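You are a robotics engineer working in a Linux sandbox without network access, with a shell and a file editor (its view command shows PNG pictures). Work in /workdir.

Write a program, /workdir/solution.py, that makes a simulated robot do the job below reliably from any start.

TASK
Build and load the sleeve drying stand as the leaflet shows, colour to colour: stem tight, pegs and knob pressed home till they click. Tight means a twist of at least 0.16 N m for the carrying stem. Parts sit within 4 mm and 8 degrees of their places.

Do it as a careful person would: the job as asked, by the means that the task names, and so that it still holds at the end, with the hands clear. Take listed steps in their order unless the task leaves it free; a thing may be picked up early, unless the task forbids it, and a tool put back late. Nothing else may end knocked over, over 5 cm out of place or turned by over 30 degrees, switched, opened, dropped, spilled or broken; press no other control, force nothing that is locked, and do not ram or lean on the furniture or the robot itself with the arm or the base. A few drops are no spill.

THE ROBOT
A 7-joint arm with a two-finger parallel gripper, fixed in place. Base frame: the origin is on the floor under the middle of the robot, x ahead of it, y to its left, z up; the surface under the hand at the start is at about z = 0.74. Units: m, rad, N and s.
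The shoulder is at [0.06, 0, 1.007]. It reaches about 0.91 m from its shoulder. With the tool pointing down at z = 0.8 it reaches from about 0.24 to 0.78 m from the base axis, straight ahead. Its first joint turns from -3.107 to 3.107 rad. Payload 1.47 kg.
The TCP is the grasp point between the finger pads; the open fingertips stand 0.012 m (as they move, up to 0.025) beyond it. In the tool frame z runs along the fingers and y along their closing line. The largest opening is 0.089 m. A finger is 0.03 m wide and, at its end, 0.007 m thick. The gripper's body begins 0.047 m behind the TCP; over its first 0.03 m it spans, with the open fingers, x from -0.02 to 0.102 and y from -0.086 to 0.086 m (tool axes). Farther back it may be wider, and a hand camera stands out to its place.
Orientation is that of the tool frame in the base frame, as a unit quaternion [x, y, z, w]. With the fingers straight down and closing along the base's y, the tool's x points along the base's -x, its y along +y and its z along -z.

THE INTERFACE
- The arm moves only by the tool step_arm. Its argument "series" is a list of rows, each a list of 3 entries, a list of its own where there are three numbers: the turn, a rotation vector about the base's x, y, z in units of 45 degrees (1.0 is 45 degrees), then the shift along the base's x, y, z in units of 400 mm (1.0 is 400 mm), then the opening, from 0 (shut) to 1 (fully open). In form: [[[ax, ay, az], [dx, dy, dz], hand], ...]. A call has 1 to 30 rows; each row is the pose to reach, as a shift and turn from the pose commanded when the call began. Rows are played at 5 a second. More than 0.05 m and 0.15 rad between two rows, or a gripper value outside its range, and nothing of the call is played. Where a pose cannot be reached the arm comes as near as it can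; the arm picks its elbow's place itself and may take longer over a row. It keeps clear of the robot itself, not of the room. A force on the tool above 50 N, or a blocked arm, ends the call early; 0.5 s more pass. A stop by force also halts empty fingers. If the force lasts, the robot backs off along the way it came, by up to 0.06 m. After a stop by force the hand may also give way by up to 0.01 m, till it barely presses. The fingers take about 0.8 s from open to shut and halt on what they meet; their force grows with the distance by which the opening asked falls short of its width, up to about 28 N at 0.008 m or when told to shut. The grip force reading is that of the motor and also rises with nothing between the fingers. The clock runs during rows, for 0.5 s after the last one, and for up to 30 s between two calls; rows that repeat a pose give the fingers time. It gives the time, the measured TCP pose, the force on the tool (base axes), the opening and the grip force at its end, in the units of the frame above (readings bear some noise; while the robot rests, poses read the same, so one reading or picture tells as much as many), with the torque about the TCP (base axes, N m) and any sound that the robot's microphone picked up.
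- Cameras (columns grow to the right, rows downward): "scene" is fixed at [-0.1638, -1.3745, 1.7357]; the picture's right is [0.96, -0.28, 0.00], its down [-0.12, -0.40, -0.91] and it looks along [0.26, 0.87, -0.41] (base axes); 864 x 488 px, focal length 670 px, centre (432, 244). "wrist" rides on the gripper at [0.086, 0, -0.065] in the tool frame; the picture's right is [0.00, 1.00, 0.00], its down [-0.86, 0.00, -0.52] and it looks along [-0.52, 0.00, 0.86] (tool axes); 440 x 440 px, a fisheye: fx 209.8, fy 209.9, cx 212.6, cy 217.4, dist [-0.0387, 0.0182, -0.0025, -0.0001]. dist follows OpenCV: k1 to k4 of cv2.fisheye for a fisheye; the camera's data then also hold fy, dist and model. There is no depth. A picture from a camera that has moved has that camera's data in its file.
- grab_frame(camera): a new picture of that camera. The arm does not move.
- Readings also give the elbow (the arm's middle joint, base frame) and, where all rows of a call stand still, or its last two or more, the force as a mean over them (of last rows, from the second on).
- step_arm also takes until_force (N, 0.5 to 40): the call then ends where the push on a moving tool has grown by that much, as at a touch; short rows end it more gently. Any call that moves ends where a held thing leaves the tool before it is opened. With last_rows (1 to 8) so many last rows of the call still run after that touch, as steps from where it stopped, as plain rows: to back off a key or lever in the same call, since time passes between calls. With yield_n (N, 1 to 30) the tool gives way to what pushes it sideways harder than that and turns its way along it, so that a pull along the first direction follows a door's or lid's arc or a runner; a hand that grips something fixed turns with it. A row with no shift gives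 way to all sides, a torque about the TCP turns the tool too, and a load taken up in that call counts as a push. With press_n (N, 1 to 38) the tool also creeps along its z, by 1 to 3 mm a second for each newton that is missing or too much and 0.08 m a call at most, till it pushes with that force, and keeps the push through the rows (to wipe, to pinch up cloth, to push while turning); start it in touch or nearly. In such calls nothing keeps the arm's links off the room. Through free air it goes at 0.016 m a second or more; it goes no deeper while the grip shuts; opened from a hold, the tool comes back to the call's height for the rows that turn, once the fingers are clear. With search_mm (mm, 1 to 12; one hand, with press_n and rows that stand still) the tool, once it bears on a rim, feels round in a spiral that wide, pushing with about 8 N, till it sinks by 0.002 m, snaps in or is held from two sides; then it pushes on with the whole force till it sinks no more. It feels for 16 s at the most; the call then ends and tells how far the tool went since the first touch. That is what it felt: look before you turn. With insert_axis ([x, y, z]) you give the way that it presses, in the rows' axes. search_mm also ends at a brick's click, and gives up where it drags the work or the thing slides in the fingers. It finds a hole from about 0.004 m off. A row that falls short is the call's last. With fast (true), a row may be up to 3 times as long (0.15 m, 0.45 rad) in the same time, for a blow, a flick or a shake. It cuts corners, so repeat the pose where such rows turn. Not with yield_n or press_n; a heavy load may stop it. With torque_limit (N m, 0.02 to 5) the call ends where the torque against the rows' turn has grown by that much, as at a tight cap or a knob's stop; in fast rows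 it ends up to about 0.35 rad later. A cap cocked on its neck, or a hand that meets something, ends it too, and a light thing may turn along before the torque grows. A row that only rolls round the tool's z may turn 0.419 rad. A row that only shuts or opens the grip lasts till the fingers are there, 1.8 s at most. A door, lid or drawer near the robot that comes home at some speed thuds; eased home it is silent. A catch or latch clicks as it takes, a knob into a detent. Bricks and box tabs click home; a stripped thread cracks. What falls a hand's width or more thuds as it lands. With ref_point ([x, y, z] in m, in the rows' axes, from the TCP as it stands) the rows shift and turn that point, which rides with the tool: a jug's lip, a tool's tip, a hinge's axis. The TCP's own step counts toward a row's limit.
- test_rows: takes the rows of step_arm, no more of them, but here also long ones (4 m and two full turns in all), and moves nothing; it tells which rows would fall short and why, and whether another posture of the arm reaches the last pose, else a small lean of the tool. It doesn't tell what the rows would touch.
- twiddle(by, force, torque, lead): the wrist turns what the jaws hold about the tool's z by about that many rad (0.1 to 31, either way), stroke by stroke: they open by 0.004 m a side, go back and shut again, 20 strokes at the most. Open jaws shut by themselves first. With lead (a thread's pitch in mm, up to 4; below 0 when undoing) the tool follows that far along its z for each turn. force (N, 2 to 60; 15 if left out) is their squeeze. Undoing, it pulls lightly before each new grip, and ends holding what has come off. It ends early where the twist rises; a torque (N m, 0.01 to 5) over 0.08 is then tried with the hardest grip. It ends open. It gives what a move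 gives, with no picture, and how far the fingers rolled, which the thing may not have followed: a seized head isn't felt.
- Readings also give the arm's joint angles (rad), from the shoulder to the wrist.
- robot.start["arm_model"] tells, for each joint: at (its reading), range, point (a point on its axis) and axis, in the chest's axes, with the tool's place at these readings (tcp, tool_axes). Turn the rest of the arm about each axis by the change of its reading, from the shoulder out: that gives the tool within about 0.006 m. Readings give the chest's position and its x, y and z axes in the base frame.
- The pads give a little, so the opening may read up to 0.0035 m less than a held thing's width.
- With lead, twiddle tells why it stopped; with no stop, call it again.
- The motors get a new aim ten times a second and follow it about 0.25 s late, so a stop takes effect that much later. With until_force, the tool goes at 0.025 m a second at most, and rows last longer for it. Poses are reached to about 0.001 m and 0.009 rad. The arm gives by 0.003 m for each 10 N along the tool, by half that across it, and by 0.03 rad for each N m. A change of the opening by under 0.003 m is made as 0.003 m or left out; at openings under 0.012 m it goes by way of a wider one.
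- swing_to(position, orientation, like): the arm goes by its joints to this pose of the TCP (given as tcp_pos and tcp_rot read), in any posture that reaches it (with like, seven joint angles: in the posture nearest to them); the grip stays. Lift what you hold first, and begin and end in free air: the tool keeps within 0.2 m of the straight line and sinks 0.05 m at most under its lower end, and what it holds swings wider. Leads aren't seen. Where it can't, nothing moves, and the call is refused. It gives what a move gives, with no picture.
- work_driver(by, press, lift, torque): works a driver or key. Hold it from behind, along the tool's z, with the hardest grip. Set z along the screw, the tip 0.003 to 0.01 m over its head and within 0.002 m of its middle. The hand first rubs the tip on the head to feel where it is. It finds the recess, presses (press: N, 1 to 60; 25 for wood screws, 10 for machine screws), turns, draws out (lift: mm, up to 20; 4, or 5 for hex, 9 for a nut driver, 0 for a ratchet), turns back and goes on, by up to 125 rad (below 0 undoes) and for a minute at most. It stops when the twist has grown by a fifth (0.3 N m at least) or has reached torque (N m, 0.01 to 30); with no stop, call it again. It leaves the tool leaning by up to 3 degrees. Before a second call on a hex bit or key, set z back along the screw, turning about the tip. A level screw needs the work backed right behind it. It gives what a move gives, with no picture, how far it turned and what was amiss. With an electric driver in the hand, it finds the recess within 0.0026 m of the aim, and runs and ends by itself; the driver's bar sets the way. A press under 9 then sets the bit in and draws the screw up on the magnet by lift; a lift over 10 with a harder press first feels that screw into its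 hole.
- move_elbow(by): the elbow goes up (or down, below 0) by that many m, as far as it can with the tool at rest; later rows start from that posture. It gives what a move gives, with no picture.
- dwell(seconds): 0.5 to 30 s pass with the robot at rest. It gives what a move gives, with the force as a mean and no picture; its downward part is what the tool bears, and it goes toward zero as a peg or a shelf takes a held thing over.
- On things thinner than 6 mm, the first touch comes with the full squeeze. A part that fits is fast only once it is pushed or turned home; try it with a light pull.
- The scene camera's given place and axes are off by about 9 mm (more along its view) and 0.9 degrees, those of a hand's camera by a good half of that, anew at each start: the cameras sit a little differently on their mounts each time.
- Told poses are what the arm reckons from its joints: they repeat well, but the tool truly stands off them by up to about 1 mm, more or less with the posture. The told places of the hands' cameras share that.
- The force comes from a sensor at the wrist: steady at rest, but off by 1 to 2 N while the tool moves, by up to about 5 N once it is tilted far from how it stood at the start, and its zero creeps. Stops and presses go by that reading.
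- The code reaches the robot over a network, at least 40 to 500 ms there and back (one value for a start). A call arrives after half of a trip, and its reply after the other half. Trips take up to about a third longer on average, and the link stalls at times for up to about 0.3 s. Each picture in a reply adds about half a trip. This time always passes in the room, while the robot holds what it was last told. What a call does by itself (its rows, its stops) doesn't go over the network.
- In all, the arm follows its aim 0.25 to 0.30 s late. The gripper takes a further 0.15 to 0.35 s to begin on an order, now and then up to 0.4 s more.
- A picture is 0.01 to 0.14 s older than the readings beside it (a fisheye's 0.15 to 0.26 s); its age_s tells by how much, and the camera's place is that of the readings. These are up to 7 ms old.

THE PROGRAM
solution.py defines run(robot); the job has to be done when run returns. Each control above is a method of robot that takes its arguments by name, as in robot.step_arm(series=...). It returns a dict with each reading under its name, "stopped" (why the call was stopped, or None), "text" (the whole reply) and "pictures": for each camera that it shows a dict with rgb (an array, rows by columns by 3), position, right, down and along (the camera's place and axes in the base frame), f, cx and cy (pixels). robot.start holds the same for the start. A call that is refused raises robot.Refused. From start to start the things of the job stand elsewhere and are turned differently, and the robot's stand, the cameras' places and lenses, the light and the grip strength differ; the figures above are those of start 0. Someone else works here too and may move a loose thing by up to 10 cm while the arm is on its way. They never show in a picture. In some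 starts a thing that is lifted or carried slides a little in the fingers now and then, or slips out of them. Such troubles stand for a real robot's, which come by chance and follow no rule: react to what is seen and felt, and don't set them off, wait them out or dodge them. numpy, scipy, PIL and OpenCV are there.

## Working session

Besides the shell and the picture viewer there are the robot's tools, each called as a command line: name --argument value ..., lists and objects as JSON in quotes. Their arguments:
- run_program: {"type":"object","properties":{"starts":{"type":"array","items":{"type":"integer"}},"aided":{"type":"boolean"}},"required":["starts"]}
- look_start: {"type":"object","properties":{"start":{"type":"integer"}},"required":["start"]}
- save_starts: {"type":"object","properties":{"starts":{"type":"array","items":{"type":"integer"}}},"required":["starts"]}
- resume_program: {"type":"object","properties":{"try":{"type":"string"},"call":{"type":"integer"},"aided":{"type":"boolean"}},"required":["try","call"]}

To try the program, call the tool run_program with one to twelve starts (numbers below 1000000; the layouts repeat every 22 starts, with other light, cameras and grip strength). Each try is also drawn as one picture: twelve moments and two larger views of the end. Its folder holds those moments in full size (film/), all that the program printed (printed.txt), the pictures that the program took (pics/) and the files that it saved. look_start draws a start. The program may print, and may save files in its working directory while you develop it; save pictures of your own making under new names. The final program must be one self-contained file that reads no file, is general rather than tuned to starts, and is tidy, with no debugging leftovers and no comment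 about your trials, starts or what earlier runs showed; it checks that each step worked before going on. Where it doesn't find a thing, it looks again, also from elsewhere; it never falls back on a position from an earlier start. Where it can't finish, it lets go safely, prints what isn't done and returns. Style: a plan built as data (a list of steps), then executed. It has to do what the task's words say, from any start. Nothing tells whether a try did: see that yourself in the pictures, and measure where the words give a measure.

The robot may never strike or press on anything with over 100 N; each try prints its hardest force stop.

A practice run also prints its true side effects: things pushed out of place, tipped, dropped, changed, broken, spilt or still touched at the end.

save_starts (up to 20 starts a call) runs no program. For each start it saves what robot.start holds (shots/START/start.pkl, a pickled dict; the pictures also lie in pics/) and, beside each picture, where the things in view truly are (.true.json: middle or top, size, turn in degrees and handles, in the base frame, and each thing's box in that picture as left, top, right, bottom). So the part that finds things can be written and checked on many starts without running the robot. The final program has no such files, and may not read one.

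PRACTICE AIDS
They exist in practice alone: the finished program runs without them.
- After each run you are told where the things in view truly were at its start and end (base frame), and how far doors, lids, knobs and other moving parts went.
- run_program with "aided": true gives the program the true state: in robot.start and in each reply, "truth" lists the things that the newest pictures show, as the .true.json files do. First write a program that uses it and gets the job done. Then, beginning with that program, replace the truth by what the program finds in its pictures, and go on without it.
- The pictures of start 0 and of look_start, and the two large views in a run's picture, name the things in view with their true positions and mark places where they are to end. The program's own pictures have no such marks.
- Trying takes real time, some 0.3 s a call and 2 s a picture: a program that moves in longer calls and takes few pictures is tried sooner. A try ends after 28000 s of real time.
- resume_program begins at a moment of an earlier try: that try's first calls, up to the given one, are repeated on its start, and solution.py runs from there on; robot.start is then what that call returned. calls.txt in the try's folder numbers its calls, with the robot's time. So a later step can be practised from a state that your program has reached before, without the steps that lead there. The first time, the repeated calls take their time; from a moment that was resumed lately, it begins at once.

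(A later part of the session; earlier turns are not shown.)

run_program --starts '[4,6,15,16,19,1,7,12,9,10,14,17]' --aided true

```text
start 4: the program ran to its end; ended at 969 s after 452 calls; force stops 0; side effects: none; picture: runs/020_start4/film.png
truly, at the start (base frame, m): drain plate middle [0.677, 0.411, 0.759], turned -84.0 degrees; pink drip collar middle [0.722, 0.208, 0.754], turned -175.0 degrees; pink washed sleeve middle [0.701, -0.306, 0.759], turned 178.0 degrees; blue drip collar middle [0.442, 0.406, 0.754], turned 119.0 degrees; blue washed sleeve middle [0.607, 0.009, 0.799], turned 148.0 degrees; yellow drip collar middle [0.42, 0.225, 0.754], turned -63.0 degrees; yellow washed sleeve middle [0.444, -0.1, 0.799], turned 29.0 degrees; green drip collar middle [0.397, 0.509, 0.753], turned -51.0 degrees; green washed sleeve middle [0.7, -0.009, 0.799], turned -47.0 degrees; carrying stem middle [0.685, -0.17, 0.807], turned -90.0 degrees; red knob middle [0.444, 0.165, 0.764], turned 164.0 degrees; drying peg middle [0.545, 0.515, 0.806], turned -90.0 degrees; drying peg middle [0.545, 0.457, 0.806], turned -90.0 degrees; drying peg middle [0.545, 0.399, 0.806], turned -90.0 degrees; drying peg middle [0.545, 0.341, 0.806], turned -90.0 degrees; drying stand work board middle [0.57, 0.17, 0.754], turned -90.0 degrees
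truly, at the end (base frame, m): drain plate middle [0.596, 0.171, 0.781], turned -88.0 degrees; pink drip collar middle [0.558, 0.228, 0.781], turned -119.0 degrees; pink washed sleeve middle [0.56, 0.228, 0.836], turned 20.0 degrees; blue drip collar middle [0.562, 0.111, 0.781], turned 123.0 degrees; blue washed sleeve middle [0.563, 0.114, 0.836], turned 135.0 degrees; yellow washed sleeve middle [0.63, 0.23, 0.836], turned 91.0 degrees; green drip collar middle [0.634, 0.114, 0.781], turned -102.0 degrees; green washed sleeve middle [0.635, 0.116, 0.836], turned 16.0 degrees; carrying stem middle [0.596, 0.171, 0.846], turned -65.0 degrees; red knob middle [0.596, 0.171, 0.907], turned 122.0 degrees; drying stand foot middle [0.596, 0.171, 0.776], turned -88.0 degrees; drying stand work board middle [0.57, 0.17, 0.754], turned -90.0 degrees; drying stand leaflet middle [0.87, 0.16, 0.873], turned -89.0 degrees; green touch-up pot middle [0.797, 0.44, 0.775], turned -90.0 degrees
The stand is built and loaded.

start 6: the program ran to its end; ended at 951 s after 483 calls; force stops 0; side effects: none; picture: runs/020_start6/film.png
truly, at the start (base frame, m): drain plate middle [0.642, 0.481, 0.759], turned -90.0 degrees; pink drip collar middle [0.429, 0.226, 0.754], turned -180.0 degrees; pink washed sleeve middle [0.517, -0.252, 0.759], turned 0.0 degrees; blue drip collar middle [0.385, 0.59, 0.754], turned 78.0 degrees; blue washed sleeve middle [0.595, 0.05, 0.802], turned -90.0 degrees; yellow drip collar middle [0.674, 0.117, 0.754], turned 133.0 degrees; yellow washed sleeve middle [0.58, -0.126, 0.799], turned -37.0 degrees; green drip collar middle [0.45, 0.597, 0.754], turned -123.0 degrees; green washed sleeve middle [0.53, 0.066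, 0.799], turned -117.0 degrees; carrying stem middle [0.635, -0.12, 0.807], turned -90.0 degrees; red knob middle [0.385, 0.327, 0.764], turned -5.0 degrees; drying peg middle [0.495, 0.565, 0.806], turned -90.0 degrees; drying peg middle [0.495, 0.507, 0.806], turned -90.0 degrees; drying peg middle [0.495, 0.449, 0.806], turned -90.0 degrees; drying peg middle [0.495, 0.391, 0.806], turned -90.0 degrees
truly, at the end (base frame, m): drain plate middle [0.55, 0.22, 0.781], turned -89.0 degrees; pink drip collar middle [0.514, 0.279, 0.781], turned 12.0 degrees; pink washed sleeve middle [0.513, 0.279, 0.836], turned -160.0 degrees; blue drip collar middle [0.514, 0.162, 0.781], turned -5.0 degrees; blue washed sleeve middle [0.515, 0.163, 0.836], turned -105.0 degrees; yellow washed sleeve middle [0.587, 0.278, 0.836], turned -8.0 degrees; green drip collar middle [0.586, 0.162, 0.781], turned 19.0 degrees; green washed sleeve middle [0.586, 0.164, 0.836], turned -102.0 degrees; carrying stem middle [0.55, 0.22, 0.846], turned -22.0 degrees; red knob middle [0.55, 0.22, 0.907], turned -15.0 degrees; drying peg middle [0.514, 0.162, 0.815], turned -120.0 degrees; drying stand foot middle [0.55, 0.22, 0.776], turned -90.0 degrees; drying stand work board middle [0.52, 0.22, 0.754], turned -90.0 degrees; drying stand leaflet middle [0.853, 0.151, 0.873], turned -95.0 degrees; green touch-up pot middle [0.747, 0.49, 0.775], turned -90.0 degrees
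The stand is built and loaded.

start 15: the program ran to its end; ended at 821 s after 438 calls; force stops 0; side effects: none; picture: runs/020_start15/film.png
truly, at the start (base frame, m): drain plate middle [0.654, 0.527, 0.759], turned -64.0 degrees; pink drip collar middle [0.614, 0.333, 0.754], turned 61.0 degrees; pink washed sleeve middle [0.697, -0.038, 0.799], turned 152.0 degrees; blue drip collar middle [0.384, 0.445, 0.75], turned 91.0 degrees; blue washed sleeve middle [0.615, -0.027, 0.8], turned 8.0 degrees; yellow drip collar middle [0.406, 0.241, 0.754], turned 115.0 degrees; yellow washed sleeve middle [0.539, -0.172, 0.799], turned -120.0 degrees; green drip collar middle [0.492, 0.436, 0.754], turned 170.0 degrees; green washed sleeve middle [0.469, -0.015, 0.799], turned -69.0 degrees; carrying stem middle [0.685, -0.17, 0.807], turned -90.0 degrees; red knob middle [0.418, 0.057, 0.764], turned 147.0 degrees; drying peg middle [0.545, 0.515, 0.806], turned -90.0 degrees; drying peg middle [0.545, 0.457, 0.806], turned -90.0 degrees; drying peg middle [0.545, 0.399, 0.806], turned -90.0 degrees; drying peg middle [0.545, 0.341, 0.806], turned -90.0 degrees; drying stand work board middle [0.57, 0.17, 0.754], turned -90.0 degrees
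truly, at the end (base frame, m): drain plate middle [0.6, 0.171, 0.781], turned -90.0 degrees; pink drip collar middle [0.564, 0.229, 0.781], turned 75.0 degrees; pink washed sleeve middle [0.564, 0.229, 0.836], turned 151.0 degrees; blue drip collar middle [0.564, 0.112, 0.781], turned -19.0 degrees; blue washed sleeve middle [0.563, 0.113, 0.836], turned 132.0 degrees; yellow drip collar middle [0.635, 0.228, 0.781], turned -12.0 degrees; yellow washed sleeve middle [0.637, 0.228, 0.836], turned -90.0 degrees; green drip collar middle [0.635, 0.112, 0.781], turned -151.0 degrees; green washed sleeve middle [0.635, 0.113, 0.836], turned -39.0 degrees; carrying stem middle [0.6, 0.17, 0.846], turned -22.0 degrees; red knob middle [0.6, 0.17, 0.907], turned 118.0 degrees; drying peg middle [0.563, 0.112, 0.815], turned -90.0 degrees; drying stand foot middle [0.6, 0.17, 0.776], turned -90.0 degrees; drying stand work board middle [0.57, 0.17, 0.754], turned -90.0 degrees; drying stand leaflet middle [0.928, 0.137, 0.873], turned -88.0 degrees; green touch-up pot middle [0.797, 0.44, 0.775], turned -90.0 degrees
The stand is built and loaded.

start 16: the program ran to its end; ended at 870 s after 428 calls; force stops 0; side effects: none; picture: runs/020_start16/film.png
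truly, at the start (base frame, m): drain plate middle [0.478, 0.456, 0.759], turned -89.0 degrees; pink drip collar middle [0.559, 0.288, 0.754], turned -85.0 degrees; pink washed sleeve middle [0.276, -0.054, 0.799], turned 168.0 degrees; blue drip collar middle [0.323, 0.601, 0.754], turned -87.0 degrees; blue washed sleeve middle [0.275, 0.001, 0.768], turned -66.0 degrees; yellow drip collar middle [0.324, 0.094, 0.754], turned -65.0 degrees; yellow washed sleeve middle [0.587, -0.204, 0.79], turned 47.0 degrees; green drip collar middle [0.512, 0.602, 0.754], turned -16.0 degrees; green washed sleeve middle [0.408, 0.024, 0.799], turned 149.0 degrees; carrying stem middle [0.535, -0.12, 0.807], turned -90.0 degrees; red knob middle [0.297, 0.36, 0.764], turned 158.0 degrees; drying peg middle [0.395, 0.565, 0.806], turned -90.0 degrees; drying peg middle [0.395, 0.507, 0.806], turned -90.0 degrees; drying peg middle [0.395, 0.449, 0.806], turned -90.0 degrees; drying peg middle [0.395, 0.391, 0.806], turned -90.0 degrees; drying stand foot middle [0.45, 0.22, 0.776], turned -90.0 degrees
truly, at the end (base frame, m): drain plate middle [0.45, 0.22, 0.781], turned -90.0 degrees; pink drip collar middle [0.414, 0.278, 0.781], turned 107.0 degrees; pink washed sleeve middle [0.414, 0.278, 0.836], turned -87.0 degrees; blue washed sleeve middle [0.414, 0.162, 0.836], turned -140.0 degrees; yellow drip collar middle [0.486, 0.278, 0.781], turned -76.0 degrees; yellow washed sleeve middle [0.487, 0.278, 0.836], turned 47.0 degrees; green drip collar middle [0.487, 0.162, 0.781], turned 2.0 degrees; green washed sleeve middle [0.486, 0.163, 0.836], turned 149.0 degrees; carrying stem middle [0.45, 0.22, 0.846], turned -69.0 degrees; red knob middle [0.45, 0.22, 0.907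], turned 142.0 degrees; drying peg middle [0.414, 0.162, 0.815], turned 120.0 degrees; drying stand foot middle [0.45, 0.22, 0.776], turned -90.0 degrees; drying stand work board middle [0.42, 0.22, 0.754], turned -90.0 degrees; drying stand leaflet middle [0.718, 0.144, 0.873], turned -91.0 degrees; green touch-up pot middle [0.647, 0.49, 0.775], turned -90.0 degrees
The stand is built and loaded.

start 19: the program ran to its end; ended at 995 s after 469 calls; force stops 0; side effects: none; picture: runs/020_start19/film.png
truly, at the start (base frame, m): drain plate middle [0.612, 0.586, 0.759], turned 176.0 degrees; pink drip collar middle [0.41, 0.327, 0.754], turned 132.0 degrees; pink washed sleeve middle [0.491, -0.101, 0.799], turned 1.0 degrees; blue drip collar middle [0.435, 0.523, 0.754], turned 11.0 degrees; blue washed sleeve middle [0.744, 0.26, 0.783], turned -28.0 degrees; yellow drip collar middle [0.576, 0.383, 0.754], turned -78.0 degrees; yellow washed sleeve middle [0.531, -0.159, 0.799], turned -17.0 degrees; green drip collar middle [0.372, 0.545, 0.754], turned -179.0 degrees; green washed sleeve middle [0.648, 0.054, 0.799], turned -93.0 degrees; carrying stem middle [0.635, -0.12, 0.807], turned -90.0 degrees; red knob middle [0.38, 0.092, 0.764], turned -98.0 degrees; drying peg middle [0.495, 0.565, 0.806], turned -90.0 degrees; drying peg middle [0.495, 0.507, 0.806], turned -90.0 degrees; drying peg middle [0.495, 0.449, 0.806], turned -90.0 degrees; drying peg middle [0.495, 0.391, 0.806], turned -90.0 degrees; drying stand foot middle [0.55, 0.22, 0.776], turned -90.0 degrees
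truly, at the end (base frame, m): drain plate middle [0.55, 0.22, 0.781], turned 90.0 degrees; pink drip collar middle [0.514, 0.277, 0.781], turned 137.0 degrees; pink washed sleeve middle [0.514, 0.279, 0.836], turned 46.0 degrees; blue drip collar middle [0.515, 0.162, 0.781], turned -50.0 degrees; blue washed sleeve middle [0.513, 0.161, 0.836], turned 19.0 degrees; yellow washed sleeve middle [0.587, 0.277, 0.836], turned 163.0 degrees; green drip collar middle [0.587, 0.163, 0.781], turned -18.0 degrees; green washed sleeve middle [0.586, 0.163, 0.836], turned -78.0 degrees; carrying stem middle [0.55, 0.22, 0.846], turned -73.0 degrees; red knob middle [0.55, 0.22, 0.907], turned -128.0 degrees; drying peg middle [0.514, 0.162, 0.815], turned -120.0 degrees; drying stand foot middle [0.55, 0.22, 0.776], turned -90.0 degrees; drying stand work board middle [0.52, 0.22, 0.754], turned -90.0 degrees; drying stand leaflet middle [0.864, 0.172, 0.873], turned -88.0 degrees; green touch-up pot middle [0.747, 0.49, 0.775], turned -90.0 degrees
The stand is built and loaded.

start 1: the program ran to its end; ended at 924 s after 446 calls; force stops 0; side effects: none; picture: runs/020_start1/film.png
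truly, at the start (base frame, m): drain plate middle [0.513, 0.522, 0.759], turned 15.0 degrees; pink drip collar middle [0.328, 0.189, 0.754], turned -79.0 degrees; pink washed sleeve middle [0.352, -0.164, 0.799], turned -124.0 degrees; blue drip collar middle [0.349, 0.411, 0.754], turned -109.0 degrees; blue washed sleeve middle [0.563, 0.008, 0.799], turned -79.0 degrees; yellow drip collar middle [0.555, 0.226, 0.754], turned -89.0 degrees; yellow washed sleeve middle [0.48, -0.08, 0.799], turned 107.0 degrees; green drip collar middle [0.235, 0.416, 0.75], turned 83.0 degrees; green washed sleeve middle [0.272, 0.01, 0.799], turned 72.0 degrees; carrying stem middle [0.535, -0.17, 0.807], turned -90.0 degrees; red knob middle [0.522, 0.336, 0.764], turned -38.0 degrees; drying peg middle [0.395, 0.515, 0.806], turned -90.0 degrees; drying peg middle [0.395, 0.457, 0.806], turned -90.0 degrees; drying peg middle [0.395, 0.399, 0.806], turned -90.0 degrees; drying peg middle [0.395, 0.341, 0.806], turned -90.0 degrees; drying stand work board middle [0.42, 0.17, 0.754], turned -90.0 degrees
truly, at the end (base frame, m): drain plate middle [0.45, 0.171, 0.781], turned -90.0 degrees; pink drip collar middle [0.414, 0.228, 0.781], turned 116.0 degrees; pink washed sleeve middle [0.415, 0.229, 0.836], turned -34.0 degrees; blue washed sleeve middle [0.414, 0.112, 0.836], turned 42.0 degrees; yellow drip collar middle [0.485, 0.228, 0.781], turned 17.0 degrees; yellow washed sleeve middle [0.487, 0.228, 0.836], turned -27.0 degrees; green drip collar middle [0.486, 0.112, 0.781], turned 10.0 degrees; green washed sleeve middle [0.486, 0.112, 0.836], turned 57.0 degrees; carrying stem middle [0.45, 0.17, 0.846], turned -9.0 degrees; red knob middle [0.45, 0.17, 0.907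], turned -23.0 degrees; drying peg middle [0.414, 0.112, 0.815], turned 105.0 degrees; drying stand foot middle [0.45, 0.17, 0.776], turned -90.0 degrees; drying stand work board middle [0.42, 0.17, 0.754], turned -90.0 degrees; drying stand leaflet middle [0.731, 0.099, 0.873], turned -93.0 degrees; green touch-up pot middle [0.647, 0.44, 0.775], turned -90.0 degrees
The stand is built and loaded.

start 7: the program ran to its end; ended at 895 s after 426 calls; force stops 0; side effects: none; picture: runs/020_start7/film.png
truly, at the start (base frame, m): drain plate middle [0.548, 0.541, 0.759], turned 84.0 degrees; pink drip collar middle [0.48, 0.38, 0.754], turned 125.0 degrees; pink washed sleeve middle [0.264, -0.118, 0.799], turned -92.0 degrees; blue drip collar middle [0.309, 0.504, 0.754], turned -27.0 degrees; blue washed sleeve middle [0.405, 0.031, 0.799], turned -139.0 degrees; yellow drip collar middle [0.572, 0.29, 0.754], turned 136.0 degrees; yellow washed sleeve middle [0.26, -0.039, 0.799], turned -43.0 degrees; green drip collar middle [0.365, 0.626, 0.752], turned 163.0 degrees; green washed sleeve middle [0.32, 0.041, 0.799], turned -6.0 degrees; carrying stem middle [0.535, -0.12, 0.807], turned -90.0 degrees; red knob middle [0.291, 0.314, 0.764], turned 155.0 degrees; drying peg middle [0.395, 0.565, 0.806], turned -90.0 degrees; drying peg middle [0.395, 0.507, 0.806], turned -90.0 degrees; drying peg middle [0.395, 0.449, 0.806], turned -90.0 degrees; drying peg middle [0.395, 0.391, 0.806], turned -90.0 degrees; drying stand foot middle [0.45, 0.22, 0.776], turned -90.0 degrees
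truly, at the end (base frame, m): drain plate middle [0.449, 0.219, 0.781], turned 91.0 degrees; pink drip collar middle [0.414, 0.278, 0.781], turned 24.0 degrees; pink washed sleeve middle [0.413, 0.278, 0.836], turned 35.0 degrees; blue drip collar middle [0.413, 0.162, 0.781], turned 41.0 degrees; blue washed sleeve middle [0.414, 0.162, 0.836], turned 131.0 degrees; yellow washed sleeve middle [0.486, 0.277, 0.836], turned 46.0 degrees; green drip collar middle [0.486, 0.162, 0.781], turned 164.0 degrees; green washed sleeve middle [0.487, 0.161, 0.836], turned -31.0 degrees; carrying stem middle [0.45, 0.22, 0.846], turned 176.0 degrees; red knob middle [0.45, 0.22, 0.907], turned 156.0 degrees; drying peg middle [0.414, 0.162, 0.815], turned 120.0 degrees; drying stand foot middle [0.45, 0.22, 0.776], turned -90.0 degrees; drying stand work board middle [0.42, 0.22, 0.754], turned -90.0 degrees; drying stand leaflet middle [0.783, 0.215, 0.873], turned -91.0 degrees; green touch-up pot middle [0.647, 0.49, 0.775], turned -90.0 degrees
The stand is built and loaded.

start 12: the program ran to its end; ended at 1202 s after 657 calls; force stops 0; side effects: none; picture: runs/020_start12/film.png
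truly, at the start (base frame, m): drain plate middle [0.573, 0.507, 0.759], turned -114.0 degrees; pink drip collar middle [0.332, 0.279, 0.754], turned 54.0 degrees; pink washed sleeve middle [0.344, -0.156, 0.801], turned -41.0 degrees; blue drip collar middle [0.377, 0.48, 0.754], turned -95.0 degrees; blue washed sleeve middle [0.606, -0.015, 0.799], turned -117.0 degrees; yellow drip collar middle [0.608, 0.221, 0.754], turned -102.0 degrees; yellow washed sleeve middle [0.52, -0.129, 0.799], turned -29.0 degrees; green drip collar middle [0.388, 0.581, 0.751], turned -101.0 degrees; green washed sleeve middle [0.322, 0.016, 0.799], turned -20.0 degrees; carrying stem middle [0.585, -0.17, 0.807], turned -90.0 degrees; red knob middle [0.367, 0.133, 0.764], turned 151.0 degrees; drying peg middle [0.445, 0.515, 0.806], turned -90.0 degrees; drying peg middle [0.445, 0.457, 0.806], turned -90.0 degrees; drying peg middle [0.445, 0.399, 0.806], turned -90.0 degrees; drying peg middle [0.445, 0.341, 0.806], turned -90.0 degrees; drying stand work board middle [0.47, 0.17, 0.754], turned -90.0 degrees
truly, at the end (base frame, m): drain plate middle [0.497, 0.167, 0.781], turned -92.0 degrees; pink drip collar middle [0.463, 0.226, 0.781], turned 49.0 degrees; pink washed sleeve middle [0.465, 0.226, 0.836], turned 50.0 degrees; blue washed sleeve middle [0.459, 0.111, 0.836], turned -14.0 degrees; yellow washed sleeve middle [0.535, 0.224, 0.836], turned 15.0 degrees; green washed sleeve middle [0.529, 0.108, 0.836], turned 30.0 degrees; carrying stem middle [0.497, 0.167, 0.846], turned -58.0 degrees; red knob middle [0.497, 0.167, 0.907], turned 165.0 degrees; drying peg middle [0.459, 0.111, 0.815], turned 103.0 degrees; drying stand foot middle [0.497, 0.167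, 0.776], turned -92.0 degrees; drying stand work board middle [0.47, 0.17, 0.754], turned -90.0 degrees; drying stand leaflet middle [0.81, 0.15, 0.873], turned -97.0 degrees; green touch-up pot middle [0.697, 0.44, 0.775], turned -90.0 degrees
The stand is built and loaded.

start 9: the program ran to its end; ended at 900 s after 496 calls; force stops 0; side effects: none; picture: runs/020_start9/film.png
truly, at the start (base frame, m): drain plate middle [0.561, 0.305, 0.759], turned -60.0 degrees; pink drip collar middle [0.379, 0.132, 0.754], turned 94.0 degrees; pink washed sleeve middle [0.638, -0.258, 0.799], turned -104.0 degrees; blue drip collar middle [0.308, 0.435, 0.754], turned 42.0 degrees; blue washed sleeve middle [0.684, 0.014, 0.787], turned -27.0 degrees; yellow drip collar middle [0.352, 0.039, 0.754], turned -123.0 degrees; yellow washed sleeve middle [0.554, -0.17, 0.799], turned 14.0 degrees; green drip collar middle [0.296, 0.328, 0.752], turned 39.0 degrees; green washed sleeve middle [0.32, -0.089, 0.799], turned -116.0 degrees; carrying stem middle [0.585, -0.27, 0.807], turned -90.0 degrees; red knob middle [0.39, -0.036, 0.764], turned 146.0 degrees; drying peg middle [0.445, 0.415, 0.806], turned -90.0 degrees; drying peg middle [0.445, 0.357, 0.806], turned -90.0 degrees; drying peg middle [0.445, 0.299, 0.806], turned -90.0 degrees; drying peg middle [0.445, 0.241, 0.806], turned -90.0 degrees; drying stand foot middle [0.5, 0.07, 0.776], turned -90.0 degrees
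truly, at the end (base frame, m): drain plate middle [0.5, 0.07, 0.781], turned -90.0 degrees; pink drip collar middle [0.464, 0.127, 0.781], turned -18.0 degrees; pink washed sleeve middle [0.465, 0.128, 0.836], turned -44.0 degrees; blue washed sleeve middle [0.462, 0.012, 0.836], turned 44.0 degrees; yellow washed sleeve middle [0.537, 0.127, 0.836], turned -165.0 degrees; green drip collar middle [0.536, 0.013, 0.781], turned -10.0 degrees; green washed sleeve middle [0.536, 0.013, 0.836], turned -71.0 degrees; carrying stem middle [0.5, 0.07, 0.846], turned -40.0 degrees; red knob middle [0.5, 0.07, 0.907], turned -170.0 degrees; drying peg middle [0.464, 0.012, 0.815], turned -150.0 degrees; drying stand foot middle [0.5, 0.07, 0.776], turned -90.0 degrees; drying stand work board middle [0.47, 0.07, 0.754], turned -90.0 degrees; drying stand leaflet middle [0.795, 0.065, 0.873], turned -92.0 degrees; green touch-up pot middle [0.697, 0.34, 0.775], turned -90.0 degrees
The stand is built and loaded.

start 10: the program ran to its end; ended at 883 s after 450 calls; force stops 0; side effects: none; picture: runs/020_start10/film.png
truly, at the start (base frame, m): drain plate middle [0.592, 0.516, 0.759], turned 98.0 degrees; pink drip collar middle [0.355, 0.33, 0.754], turned -90.0 degrees; pink washed sleeve middle [0.587, -0.056, 0.799], turned 97.0 degrees; blue drip collar middle [0.339, 0.537, 0.754], turned -146.0 degrees; blue washed sleeve middle [0.483, -0.012, 0.799], turned -175.0 degrees; yellow drip collar middle [0.382, 0.076, 0.754], turned -65.0 degrees; yellow washed sleeve middle [0.595, -0.251, 0.79], turned 166.0 degrees; green drip collar middle [0.324, 0.466, 0.754], turned -115.0 degrees; green washed sleeve middle [0.635, 0.122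, 0.799], turned 103.0 degrees; carrying stem middle [0.585, -0.17, 0.807], turned -90.0 degrees; red knob middle [0.365, 0.164, 0.764], turned 113.0 degrees; drying peg middle [0.445, 0.515, 0.806], turned -90.0 degrees; drying peg middle [0.445, 0.457, 0.806], turned -90.0 degrees; drying peg middle [0.445, 0.399, 0.806], turned -90.0 degrees; drying peg middle [0.445, 0.341, 0.806], turned -90.0 degrees; drying stand foot middle [0.5, 0.17, 0.776], turned -90.0 degrees
truly, at the end (base frame, m): drain plate middle [0.5, 0.17, 0.781], turned 91.0 degrees; pink drip collar middle [0.464, 0.228, 0.781], turned -79.0 degrees; pink washed sleeve middle [0.465, 0.228, 0.836], turned -174.0 degrees; blue drip collar middle [0.464, 0.112, 0.781], turned 140.0 degrees; blue washed sleeve middle [0.463, 0.113, 0.836], turned -101.0 degrees; yellow washed sleeve middle [0.535, 0.228, 0.836], turned -14.0 degrees; green drip collar middle [0.536, 0.112, 0.781], turned -62.0 degrees; green washed sleeve middle [0.536, 0.113, 0.836], turned 117.0 degrees; carrying stem middle [0.5, 0.17, 0.846], turned -56.0 degrees; red knob middle [0.5, 0.17, 0.907], turned 82.0 degrees; drying peg middle [0.464, 0.112, 0.815], turned -150.0 degrees; drying stand foot middle [0.5, 0.17, 0.776], turned -90.0 degrees; drying stand work board middle [0.47, 0.17, 0.754], turned -90.0 degrees; drying stand leaflet middle [0.803, 0.162, 0.873], turned -85.0 degrees; green touch-up pot middle [0.697, 0.44, 0.775], turned -90.0 degrees
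The stand is built and loaded.

start 14: the program ran to its end; ended at 1116 s after 502 calls; force stops 0; side effects: none; picture: runs/020_start14/film.png
truly, at the start (base frame, m): drain plate middle [0.607, 0.416, 0.759], turned -90.0 degrees; pink drip collar middle [0.426, 0.218, 0.754], turned 101.0 degrees; pink washed sleeve middle [0.597, -0.099, 0.799], turned -25.0 degrees; blue drip collar middle [0.338, 0.435, 0.75], turned -98.0 degrees; blue washed sleeve middle [0.379, -0.003, 0.799], turned -166.0 degrees; yellow drip collar middle [0.66, 0.033, 0.754], turned 178.0 degrees; yellow washed sleeve middle [0.548, -0.257, 0.79], turned -86.0 degrees; green drip collar middle [0.343, 0.557, 0.751], turned 1.0 degrees; green washed sleeve middle [0.46, -0.01, 0.802], turned -90.0 degrees; carrying stem middle [0.635, -0.17, 0.807], turned -90.0 degrees; red knob middle [0.398, 0.142, 0.764], turned -14.0 degrees; drying peg middle [0.495, 0.515, 0.806], turned -90.0 degrees; drying peg middle [0.495, 0.457, 0.806], turned -90.0 degrees; drying peg middle [0.495, 0.399, 0.806], turned -90.0 degrees; drying peg middle [0.495, 0.341, 0.806], turned -90.0 degrees; drying stand work board middle [0.52, 0.17, 0.754], turned -90.0 degrees
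truly, at the end (base frame, m): drain plate middle [0.55, 0.169, 0.781], turned -90.0 degrees; pink drip collar middle [0.514, 0.228, 0.781], turned 60.0 degrees; pink washed sleeve middle [0.516, 0.227, 0.836], turned 35.0 degrees; blue drip collar middle [0.514, 0.112, 0.781], turned 145.0 degrees; blue washed sleeve middle [0.514, 0.112, 0.836], turned -46.0 degrees; yellow washed sleeve middle [0.587, 0.227, 0.836], turned -72.0 degrees; green drip collar middle [0.586, 0.112, 0.781], turned -15.0 degrees; green washed sleeve middle [0.586, 0.111, 0.836], turned -45.0 degrees; carrying stem middle [0.55, 0.17, 0.846], turned -55.0 degrees; red knob middle [0.55, 0.17, 0.907], turned -44.0 degrees; drying peg middle [0.514, 0.112, 0.815], turned -105.0 degrees; drying stand foot middle [0.55, 0.17, 0.776], turned -90.0 degrees; drying stand work board middle [0.52, 0.17, 0.754], turned -90.0 degrees; drying stand leaflet middle [0.879, 0.13, 0.873], turned -90.0 degrees; green touch-up pot middle [0.747, 0.44, 0.775], turned -90.0 degrees
The stand is built and loaded.

start 17: the program ran to its end; ended at 838 s after 476 calls; force stops 0; side effects: none; picture: runs/020_start17/film.png
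truly, at the start (base frame, m): drain plate middle [0.488, 0.304, 0.759], turned 93.0 degrees; pink drip collar middle [0.335, 0.23, 0.754], turned -120.0 degrees; pink washed sleeve middle [0.265, -0.253, 0.799], turned 98.0 degrees; blue drip collar middle [0.266, 0.319, 0.754], turned 71.0 degrees; blue washed sleeve middle [0.583, -0.06, 0.799], turned -116.0 degrees; yellow drip collar middle [0.258, 0.239, 0.754], turned 57.0 degrees; yellow washed sleeve middle [0.463, -0.24, 0.8], turned 100.0 degrees; green drip collar middle [0.333, 0.316, 0.754], turned 89.0 degrees; green washed sleeve middle [0.267, -0.095, 0.799], turned -146.0 degrees; carrying stem middle [0.535, -0.27, 0.807], turned -90.0 degrees; red knob middle [0.336, 0.015, 0.764], turned -40.0 degrees; drying peg middle [0.395, 0.415, 0.806], turned -90.0 degrees; drying peg middle [0.395, 0.357, 0.806], turned -90.0 degrees; drying peg middle [0.395, 0.299, 0.806], turned -90.0 degrees; drying peg middle [0.395, 0.241, 0.806], turned -90.0 degrees; drying stand foot middle [0.45, 0.07, 0.776], turned -90.0 degrees
truly, at the end (base frame, m): drain plate middle [0.45, 0.07, 0.781], turned 90.0 degrees; pink drip collar middle [0.414, 0.128, 0.781], turned -114.0 degrees; pink washed sleeve middle [0.414, 0.128, 0.836], turned 158.0 degrees; blue washed sleeve middle [0.414, 0.011, 0.836], turned 4.0 degrees; yellow washed sleeve middle [0.486, 0.126, 0.836], turned 111.0 degrees; green drip collar middle [0.486, 0.012, 0.781], turned 66.0 degrees; green washed sleeve middle [0.486, 0.013, 0.836], turned -149.0 degrees; carrying stem middle [0.449, 0.07, 0.846], turned -9.0 degrees; red knob middle [0.449, 0.07, 0.907], turned -25.0 degrees; drying peg middle [0.413, 0.012, 0.815], turned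 -128.0 degrees; drying stand foot middle [0.449, 0.07, 0.776], turned -90.0 degrees; drying stand work board middle [0.42, 0.07, 0.754], turned -90.0 degrees; drying stand leaflet middle [0.752, 0.031, 0.873], turned -82.0 degrees; green touch-up pot middle [0.647, 0.34, 0.775], turned -90.0 degrees
The stand is built and loaded.
```

```bash
cd /workdir; mkdir -p old/v020; cp src/*.py old/v020/; for r in runs/020_*; do echo "== $r"; grep -E "heard|: |find_foot|gone|set down|met|None$|False" $r/notes.txt | grep -v "stopped in row" | grep -v twiddle | sed 's/, /,/g; s/  */ /g' | cut -c1-110 | head -14; done; grep -h " push " runs/020_start{4,12,6,15}/notes.txt | awk '{print $3,$4,$5$6$7}' | tr '\n' ';'; echo; grep -h "seated.*sleeve" runs/020_*/notes.txt | awk '{print $5=="sure"?$6:$5}' | sort -n | head -5 | tr '\n' ' '
```

```text
== runs/020_start1
 39 find_foot [0.68] [450.0,170.7,749.1] 0.13 []
 180 search 2 h -1.2 [1.5,0.7] None
 349 find_foot [0.65,0.65] [449.9,170.7,749.6] 0.12 [[0.45,0.17,0.776]]
== runs/020_start10
 39 find_foot [0.55] [499.4,171.6,748.6] 0.05 []
 132 search 2 h -1.4 [1.6,0.6] None
 241 find_foot [0.55,0.55] [499.6,171.4,748.9] 0.02 [[0.5,0.17,0.776]]
 355 find_foot [0.57,0.59] [499.6,171.1,748.7] -0.06 [[0.5,0.17,0.776]]
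 409 search 2 h 4.9 [-0.12,-0.43] None
== runs/020_start12
 39 find_foot [0.7] [499.8,169.7,749.3] -0.01 []
plate: the plate left the fingers
 65 find_foot [0.72,0.73] [499.9,170.0,748.1] -0.06 [[0.5,0.17,0.776]]
knob: the knob is not where it was
 160 find_foot [0.66,0.66] [499.6,170.0,749.4] 0.07 [[0.5,0.17,0.776]]
 204 push 26 False [-1.3,-0.1,0.2]
 259 search 2 h -1.8 [1.7,0.4] None
 296 find_foot [0.52,0.52] [498.5,168.2,749.0] -1.1 [[0.498,0.168,0.776]]
 363 find_foot [0.6,0.58] [498.5,168.5,749.4] -0.98 [[0.498,0.168,0.776]]
 409 search 2 h 81.6 [-0.1,1.8] None
 428 find_foot [0.61,0.61] [496.6,167.6,749.4] -2.0 [[0.497,0.167,0.776]]
collar at the pink mark: the pink collar left the fingers
 466 find_foot [0.63,0.63] [496.7,167.5,749.2] -2.1 [[0.497,0.167,0.776]]
== runs/020_start14
 39 find_foot [0.63] [549.8,168.0,749.7] -0.08 []
 347 gone? pink sleeve T[1,1,0] t0
sleeve at the yellow mark: something near the yellow sleeve has moved
 360 find_foot [0.57,0.58] [550.2,168.0,749.2] -0.22 [[0.55,0.17,0.776]]
== runs/020_start15
 39 find_foot [0.7] [600.1,169.9,748.8] 0.0 []
 277 search 2 h 20.9 [0.43,-0.35] None
== runs/020_start16
 39 find_foot [0.71] [449.8,220.9,749.5] -0.04 []
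 107 push 26 False [-1.0,-0.8,0.5]
 257 search 2 h 21.6 [1.2,-0.1] None
== runs/020_start17
 39 find_foot [0.71] [450.3,70.2,749.9] 0.01 []
 253 search 2 h 81.0 [-0.55,0.24] None
collar at the pink mark: the fingers did not close on the pink collar as expected
 285 find_foot [0.58,0.58] [450.0,70.4,750.0] 0.02 [[0.449,0.07,0.776]]
== runs/020_start19
 39 find_foot [0.67] [550.3,219.9,749.2] 0.06 []
 109 push 26 False [-1.5,-0.5,0.1]
 266 search 2 h 23.9 [0.5,1.0] None
 290 search 2 h 21.0 [0.56,-0.65] None
 349 find_foot [0.65,0.65] [550.6,220.1,749.6] 0.05 [[0.55,0.22,0.776]]
== runs/020_start4
 39 find_foot [0.55] [600.3,169.9,749.3] -0.15 []
 108 search 2 h -4.5 [-0.22,0.45] None
 182 search 2 h -1.2 [0.7,1.0] None
 201 find_foot [0.55,0.55] [596.4,171.7,749.0] 2.2 [[0.596,0.171,0.776]]
 221 search 2 h -0.6 [0.94,0.32] None
== runs/020_start6
 45 find_foot [0.67] [549.9,220.5,749.7] 0.03 []
knob: the knob is not where it was
 113 find_foot [0.65,0.65] [550.4,220.4,750.1] 0.01 [[0.55,0.22,0.776]]
 441 search 2 h 5.4 [1.3,-3.3] None
== runs/020_start7
 39 find_foot [0.7] [449.1,219.4,749.0] 0.06 []
 266 search 2 h 16.4 [-0.9,2.3] None
== runs/020_start9
 39 find_foot [0.62] [499.7,70.3,749.7] -0.02 []
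plate: the plate is not where it was
 58 find_foot [0.65,0.65] [500.1,70.2,749.4] -0.09 [[0.5,0.07,0.776]]
 387 find_foot [0.57,0.57] [500.0,70.2,749.2] -0.06 [[0.5,0.07,0.776]]
26 True [-0.3,-0.7,-3.8];26 True [-1.9,-0.2,-1.3];26 True [-4.5,-0.6,-1.5];26 True [-2.6,-1.2,-4.5];26 True [-2.4,-1.2,-1.0];26 False [-1.3,-0.1,0.2];36 True [-1.2,-0.1,-1.1];26 True [-1.4,-0.9,-1.1];26 True [-3.3,-1.1,-4.2];26 True [-3.1,-0.2,-1.3];26 True [-2.9,-0.6,-1.4];26 True [-0.1,0.3,-2.0];26 True [-2.4,-1.2,-1.3];26 True [-2.2,-1.0,-1.8];26 True [-2.8,-1.6,-1.4];26 True [-1.5,0.3,-1.3];26 True [0.3,0.1,-2.4];26 True [-2.3,-1.0,-1.0];26 True [-2.8,1.0,-1.1];26 True [-2.4,-0.6,-1.6];26 True [-2.2,-1.9,-1.2];
0.61 0.67 0.67 0.68 0.69 
```

View /workdir/runs/020_start12/film.png

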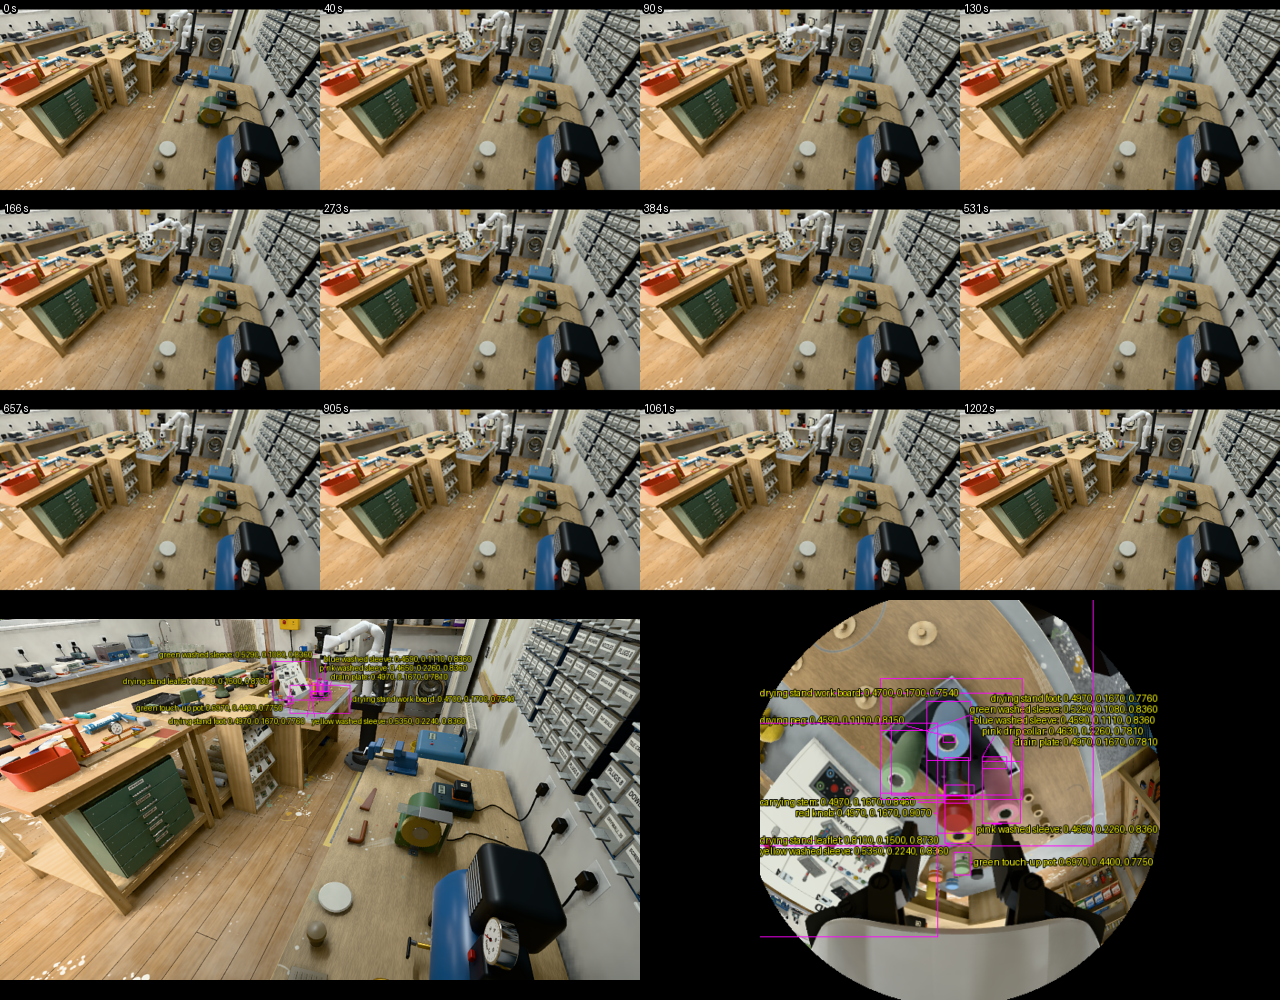

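```bash
cd /workdir; ls; wc -l src/*.py; cat src/build.sh 2>/dev/null || cat build.sh; ls runs | tail -30; df -h . | tail -1
```

```text
__pycache__
build.sh
cal.pkl
data.py
det.sh
dev.py
ed.py
ev.sh
mont.py
nt.sh
old
pics
pr.sh
replay.py
runs
shots
show.py
solution.py
src
start0
t1.py
t2.py
t3.py
t4.py
t5.py
t_cal.py
t_col.py
t_dbg.py
t_det.py
t_leaf.py
t_mem.py
t_mem2.py
t_plan.py
truth.py
v
   167 src/a_geometry.py
   165 src/b_arm.py
   201 src/c_camera.py
   277 src/d_shapes.py
   305 src/e_world.py
   182 src/f_plan.py
   575 src/g_job.py
    58 src/x_carry.py
    24 src/x_probe.py
    20 src/x_survey.py
    72 src/z_dev.py
  2046 total
cat src/[a-g]_*.py src/z_dev.py > solution.py; echo "SEED, DROP, DROPS, FIRST = ${1:-0, 0, 0, []}" >> solution.py; cp solution.py dev.py; python3 -m py_compile solution.py
016_start24
016_start39
016_start8
017_start13
017_start16
017_start19
017_start8
018_start0
018_start11
018_start13
018_start15
018_start16
018_start19
018_start20
018_start3
018_start4
018_start6
019_start15
020_start1
020_start10
020_start12
020_start14
020_start15
020_start16
020_start17
020_start19
020_start4
020_start6
020_start7
020_start9
/dev/vda        252G  3.6G   78G   5% /
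```

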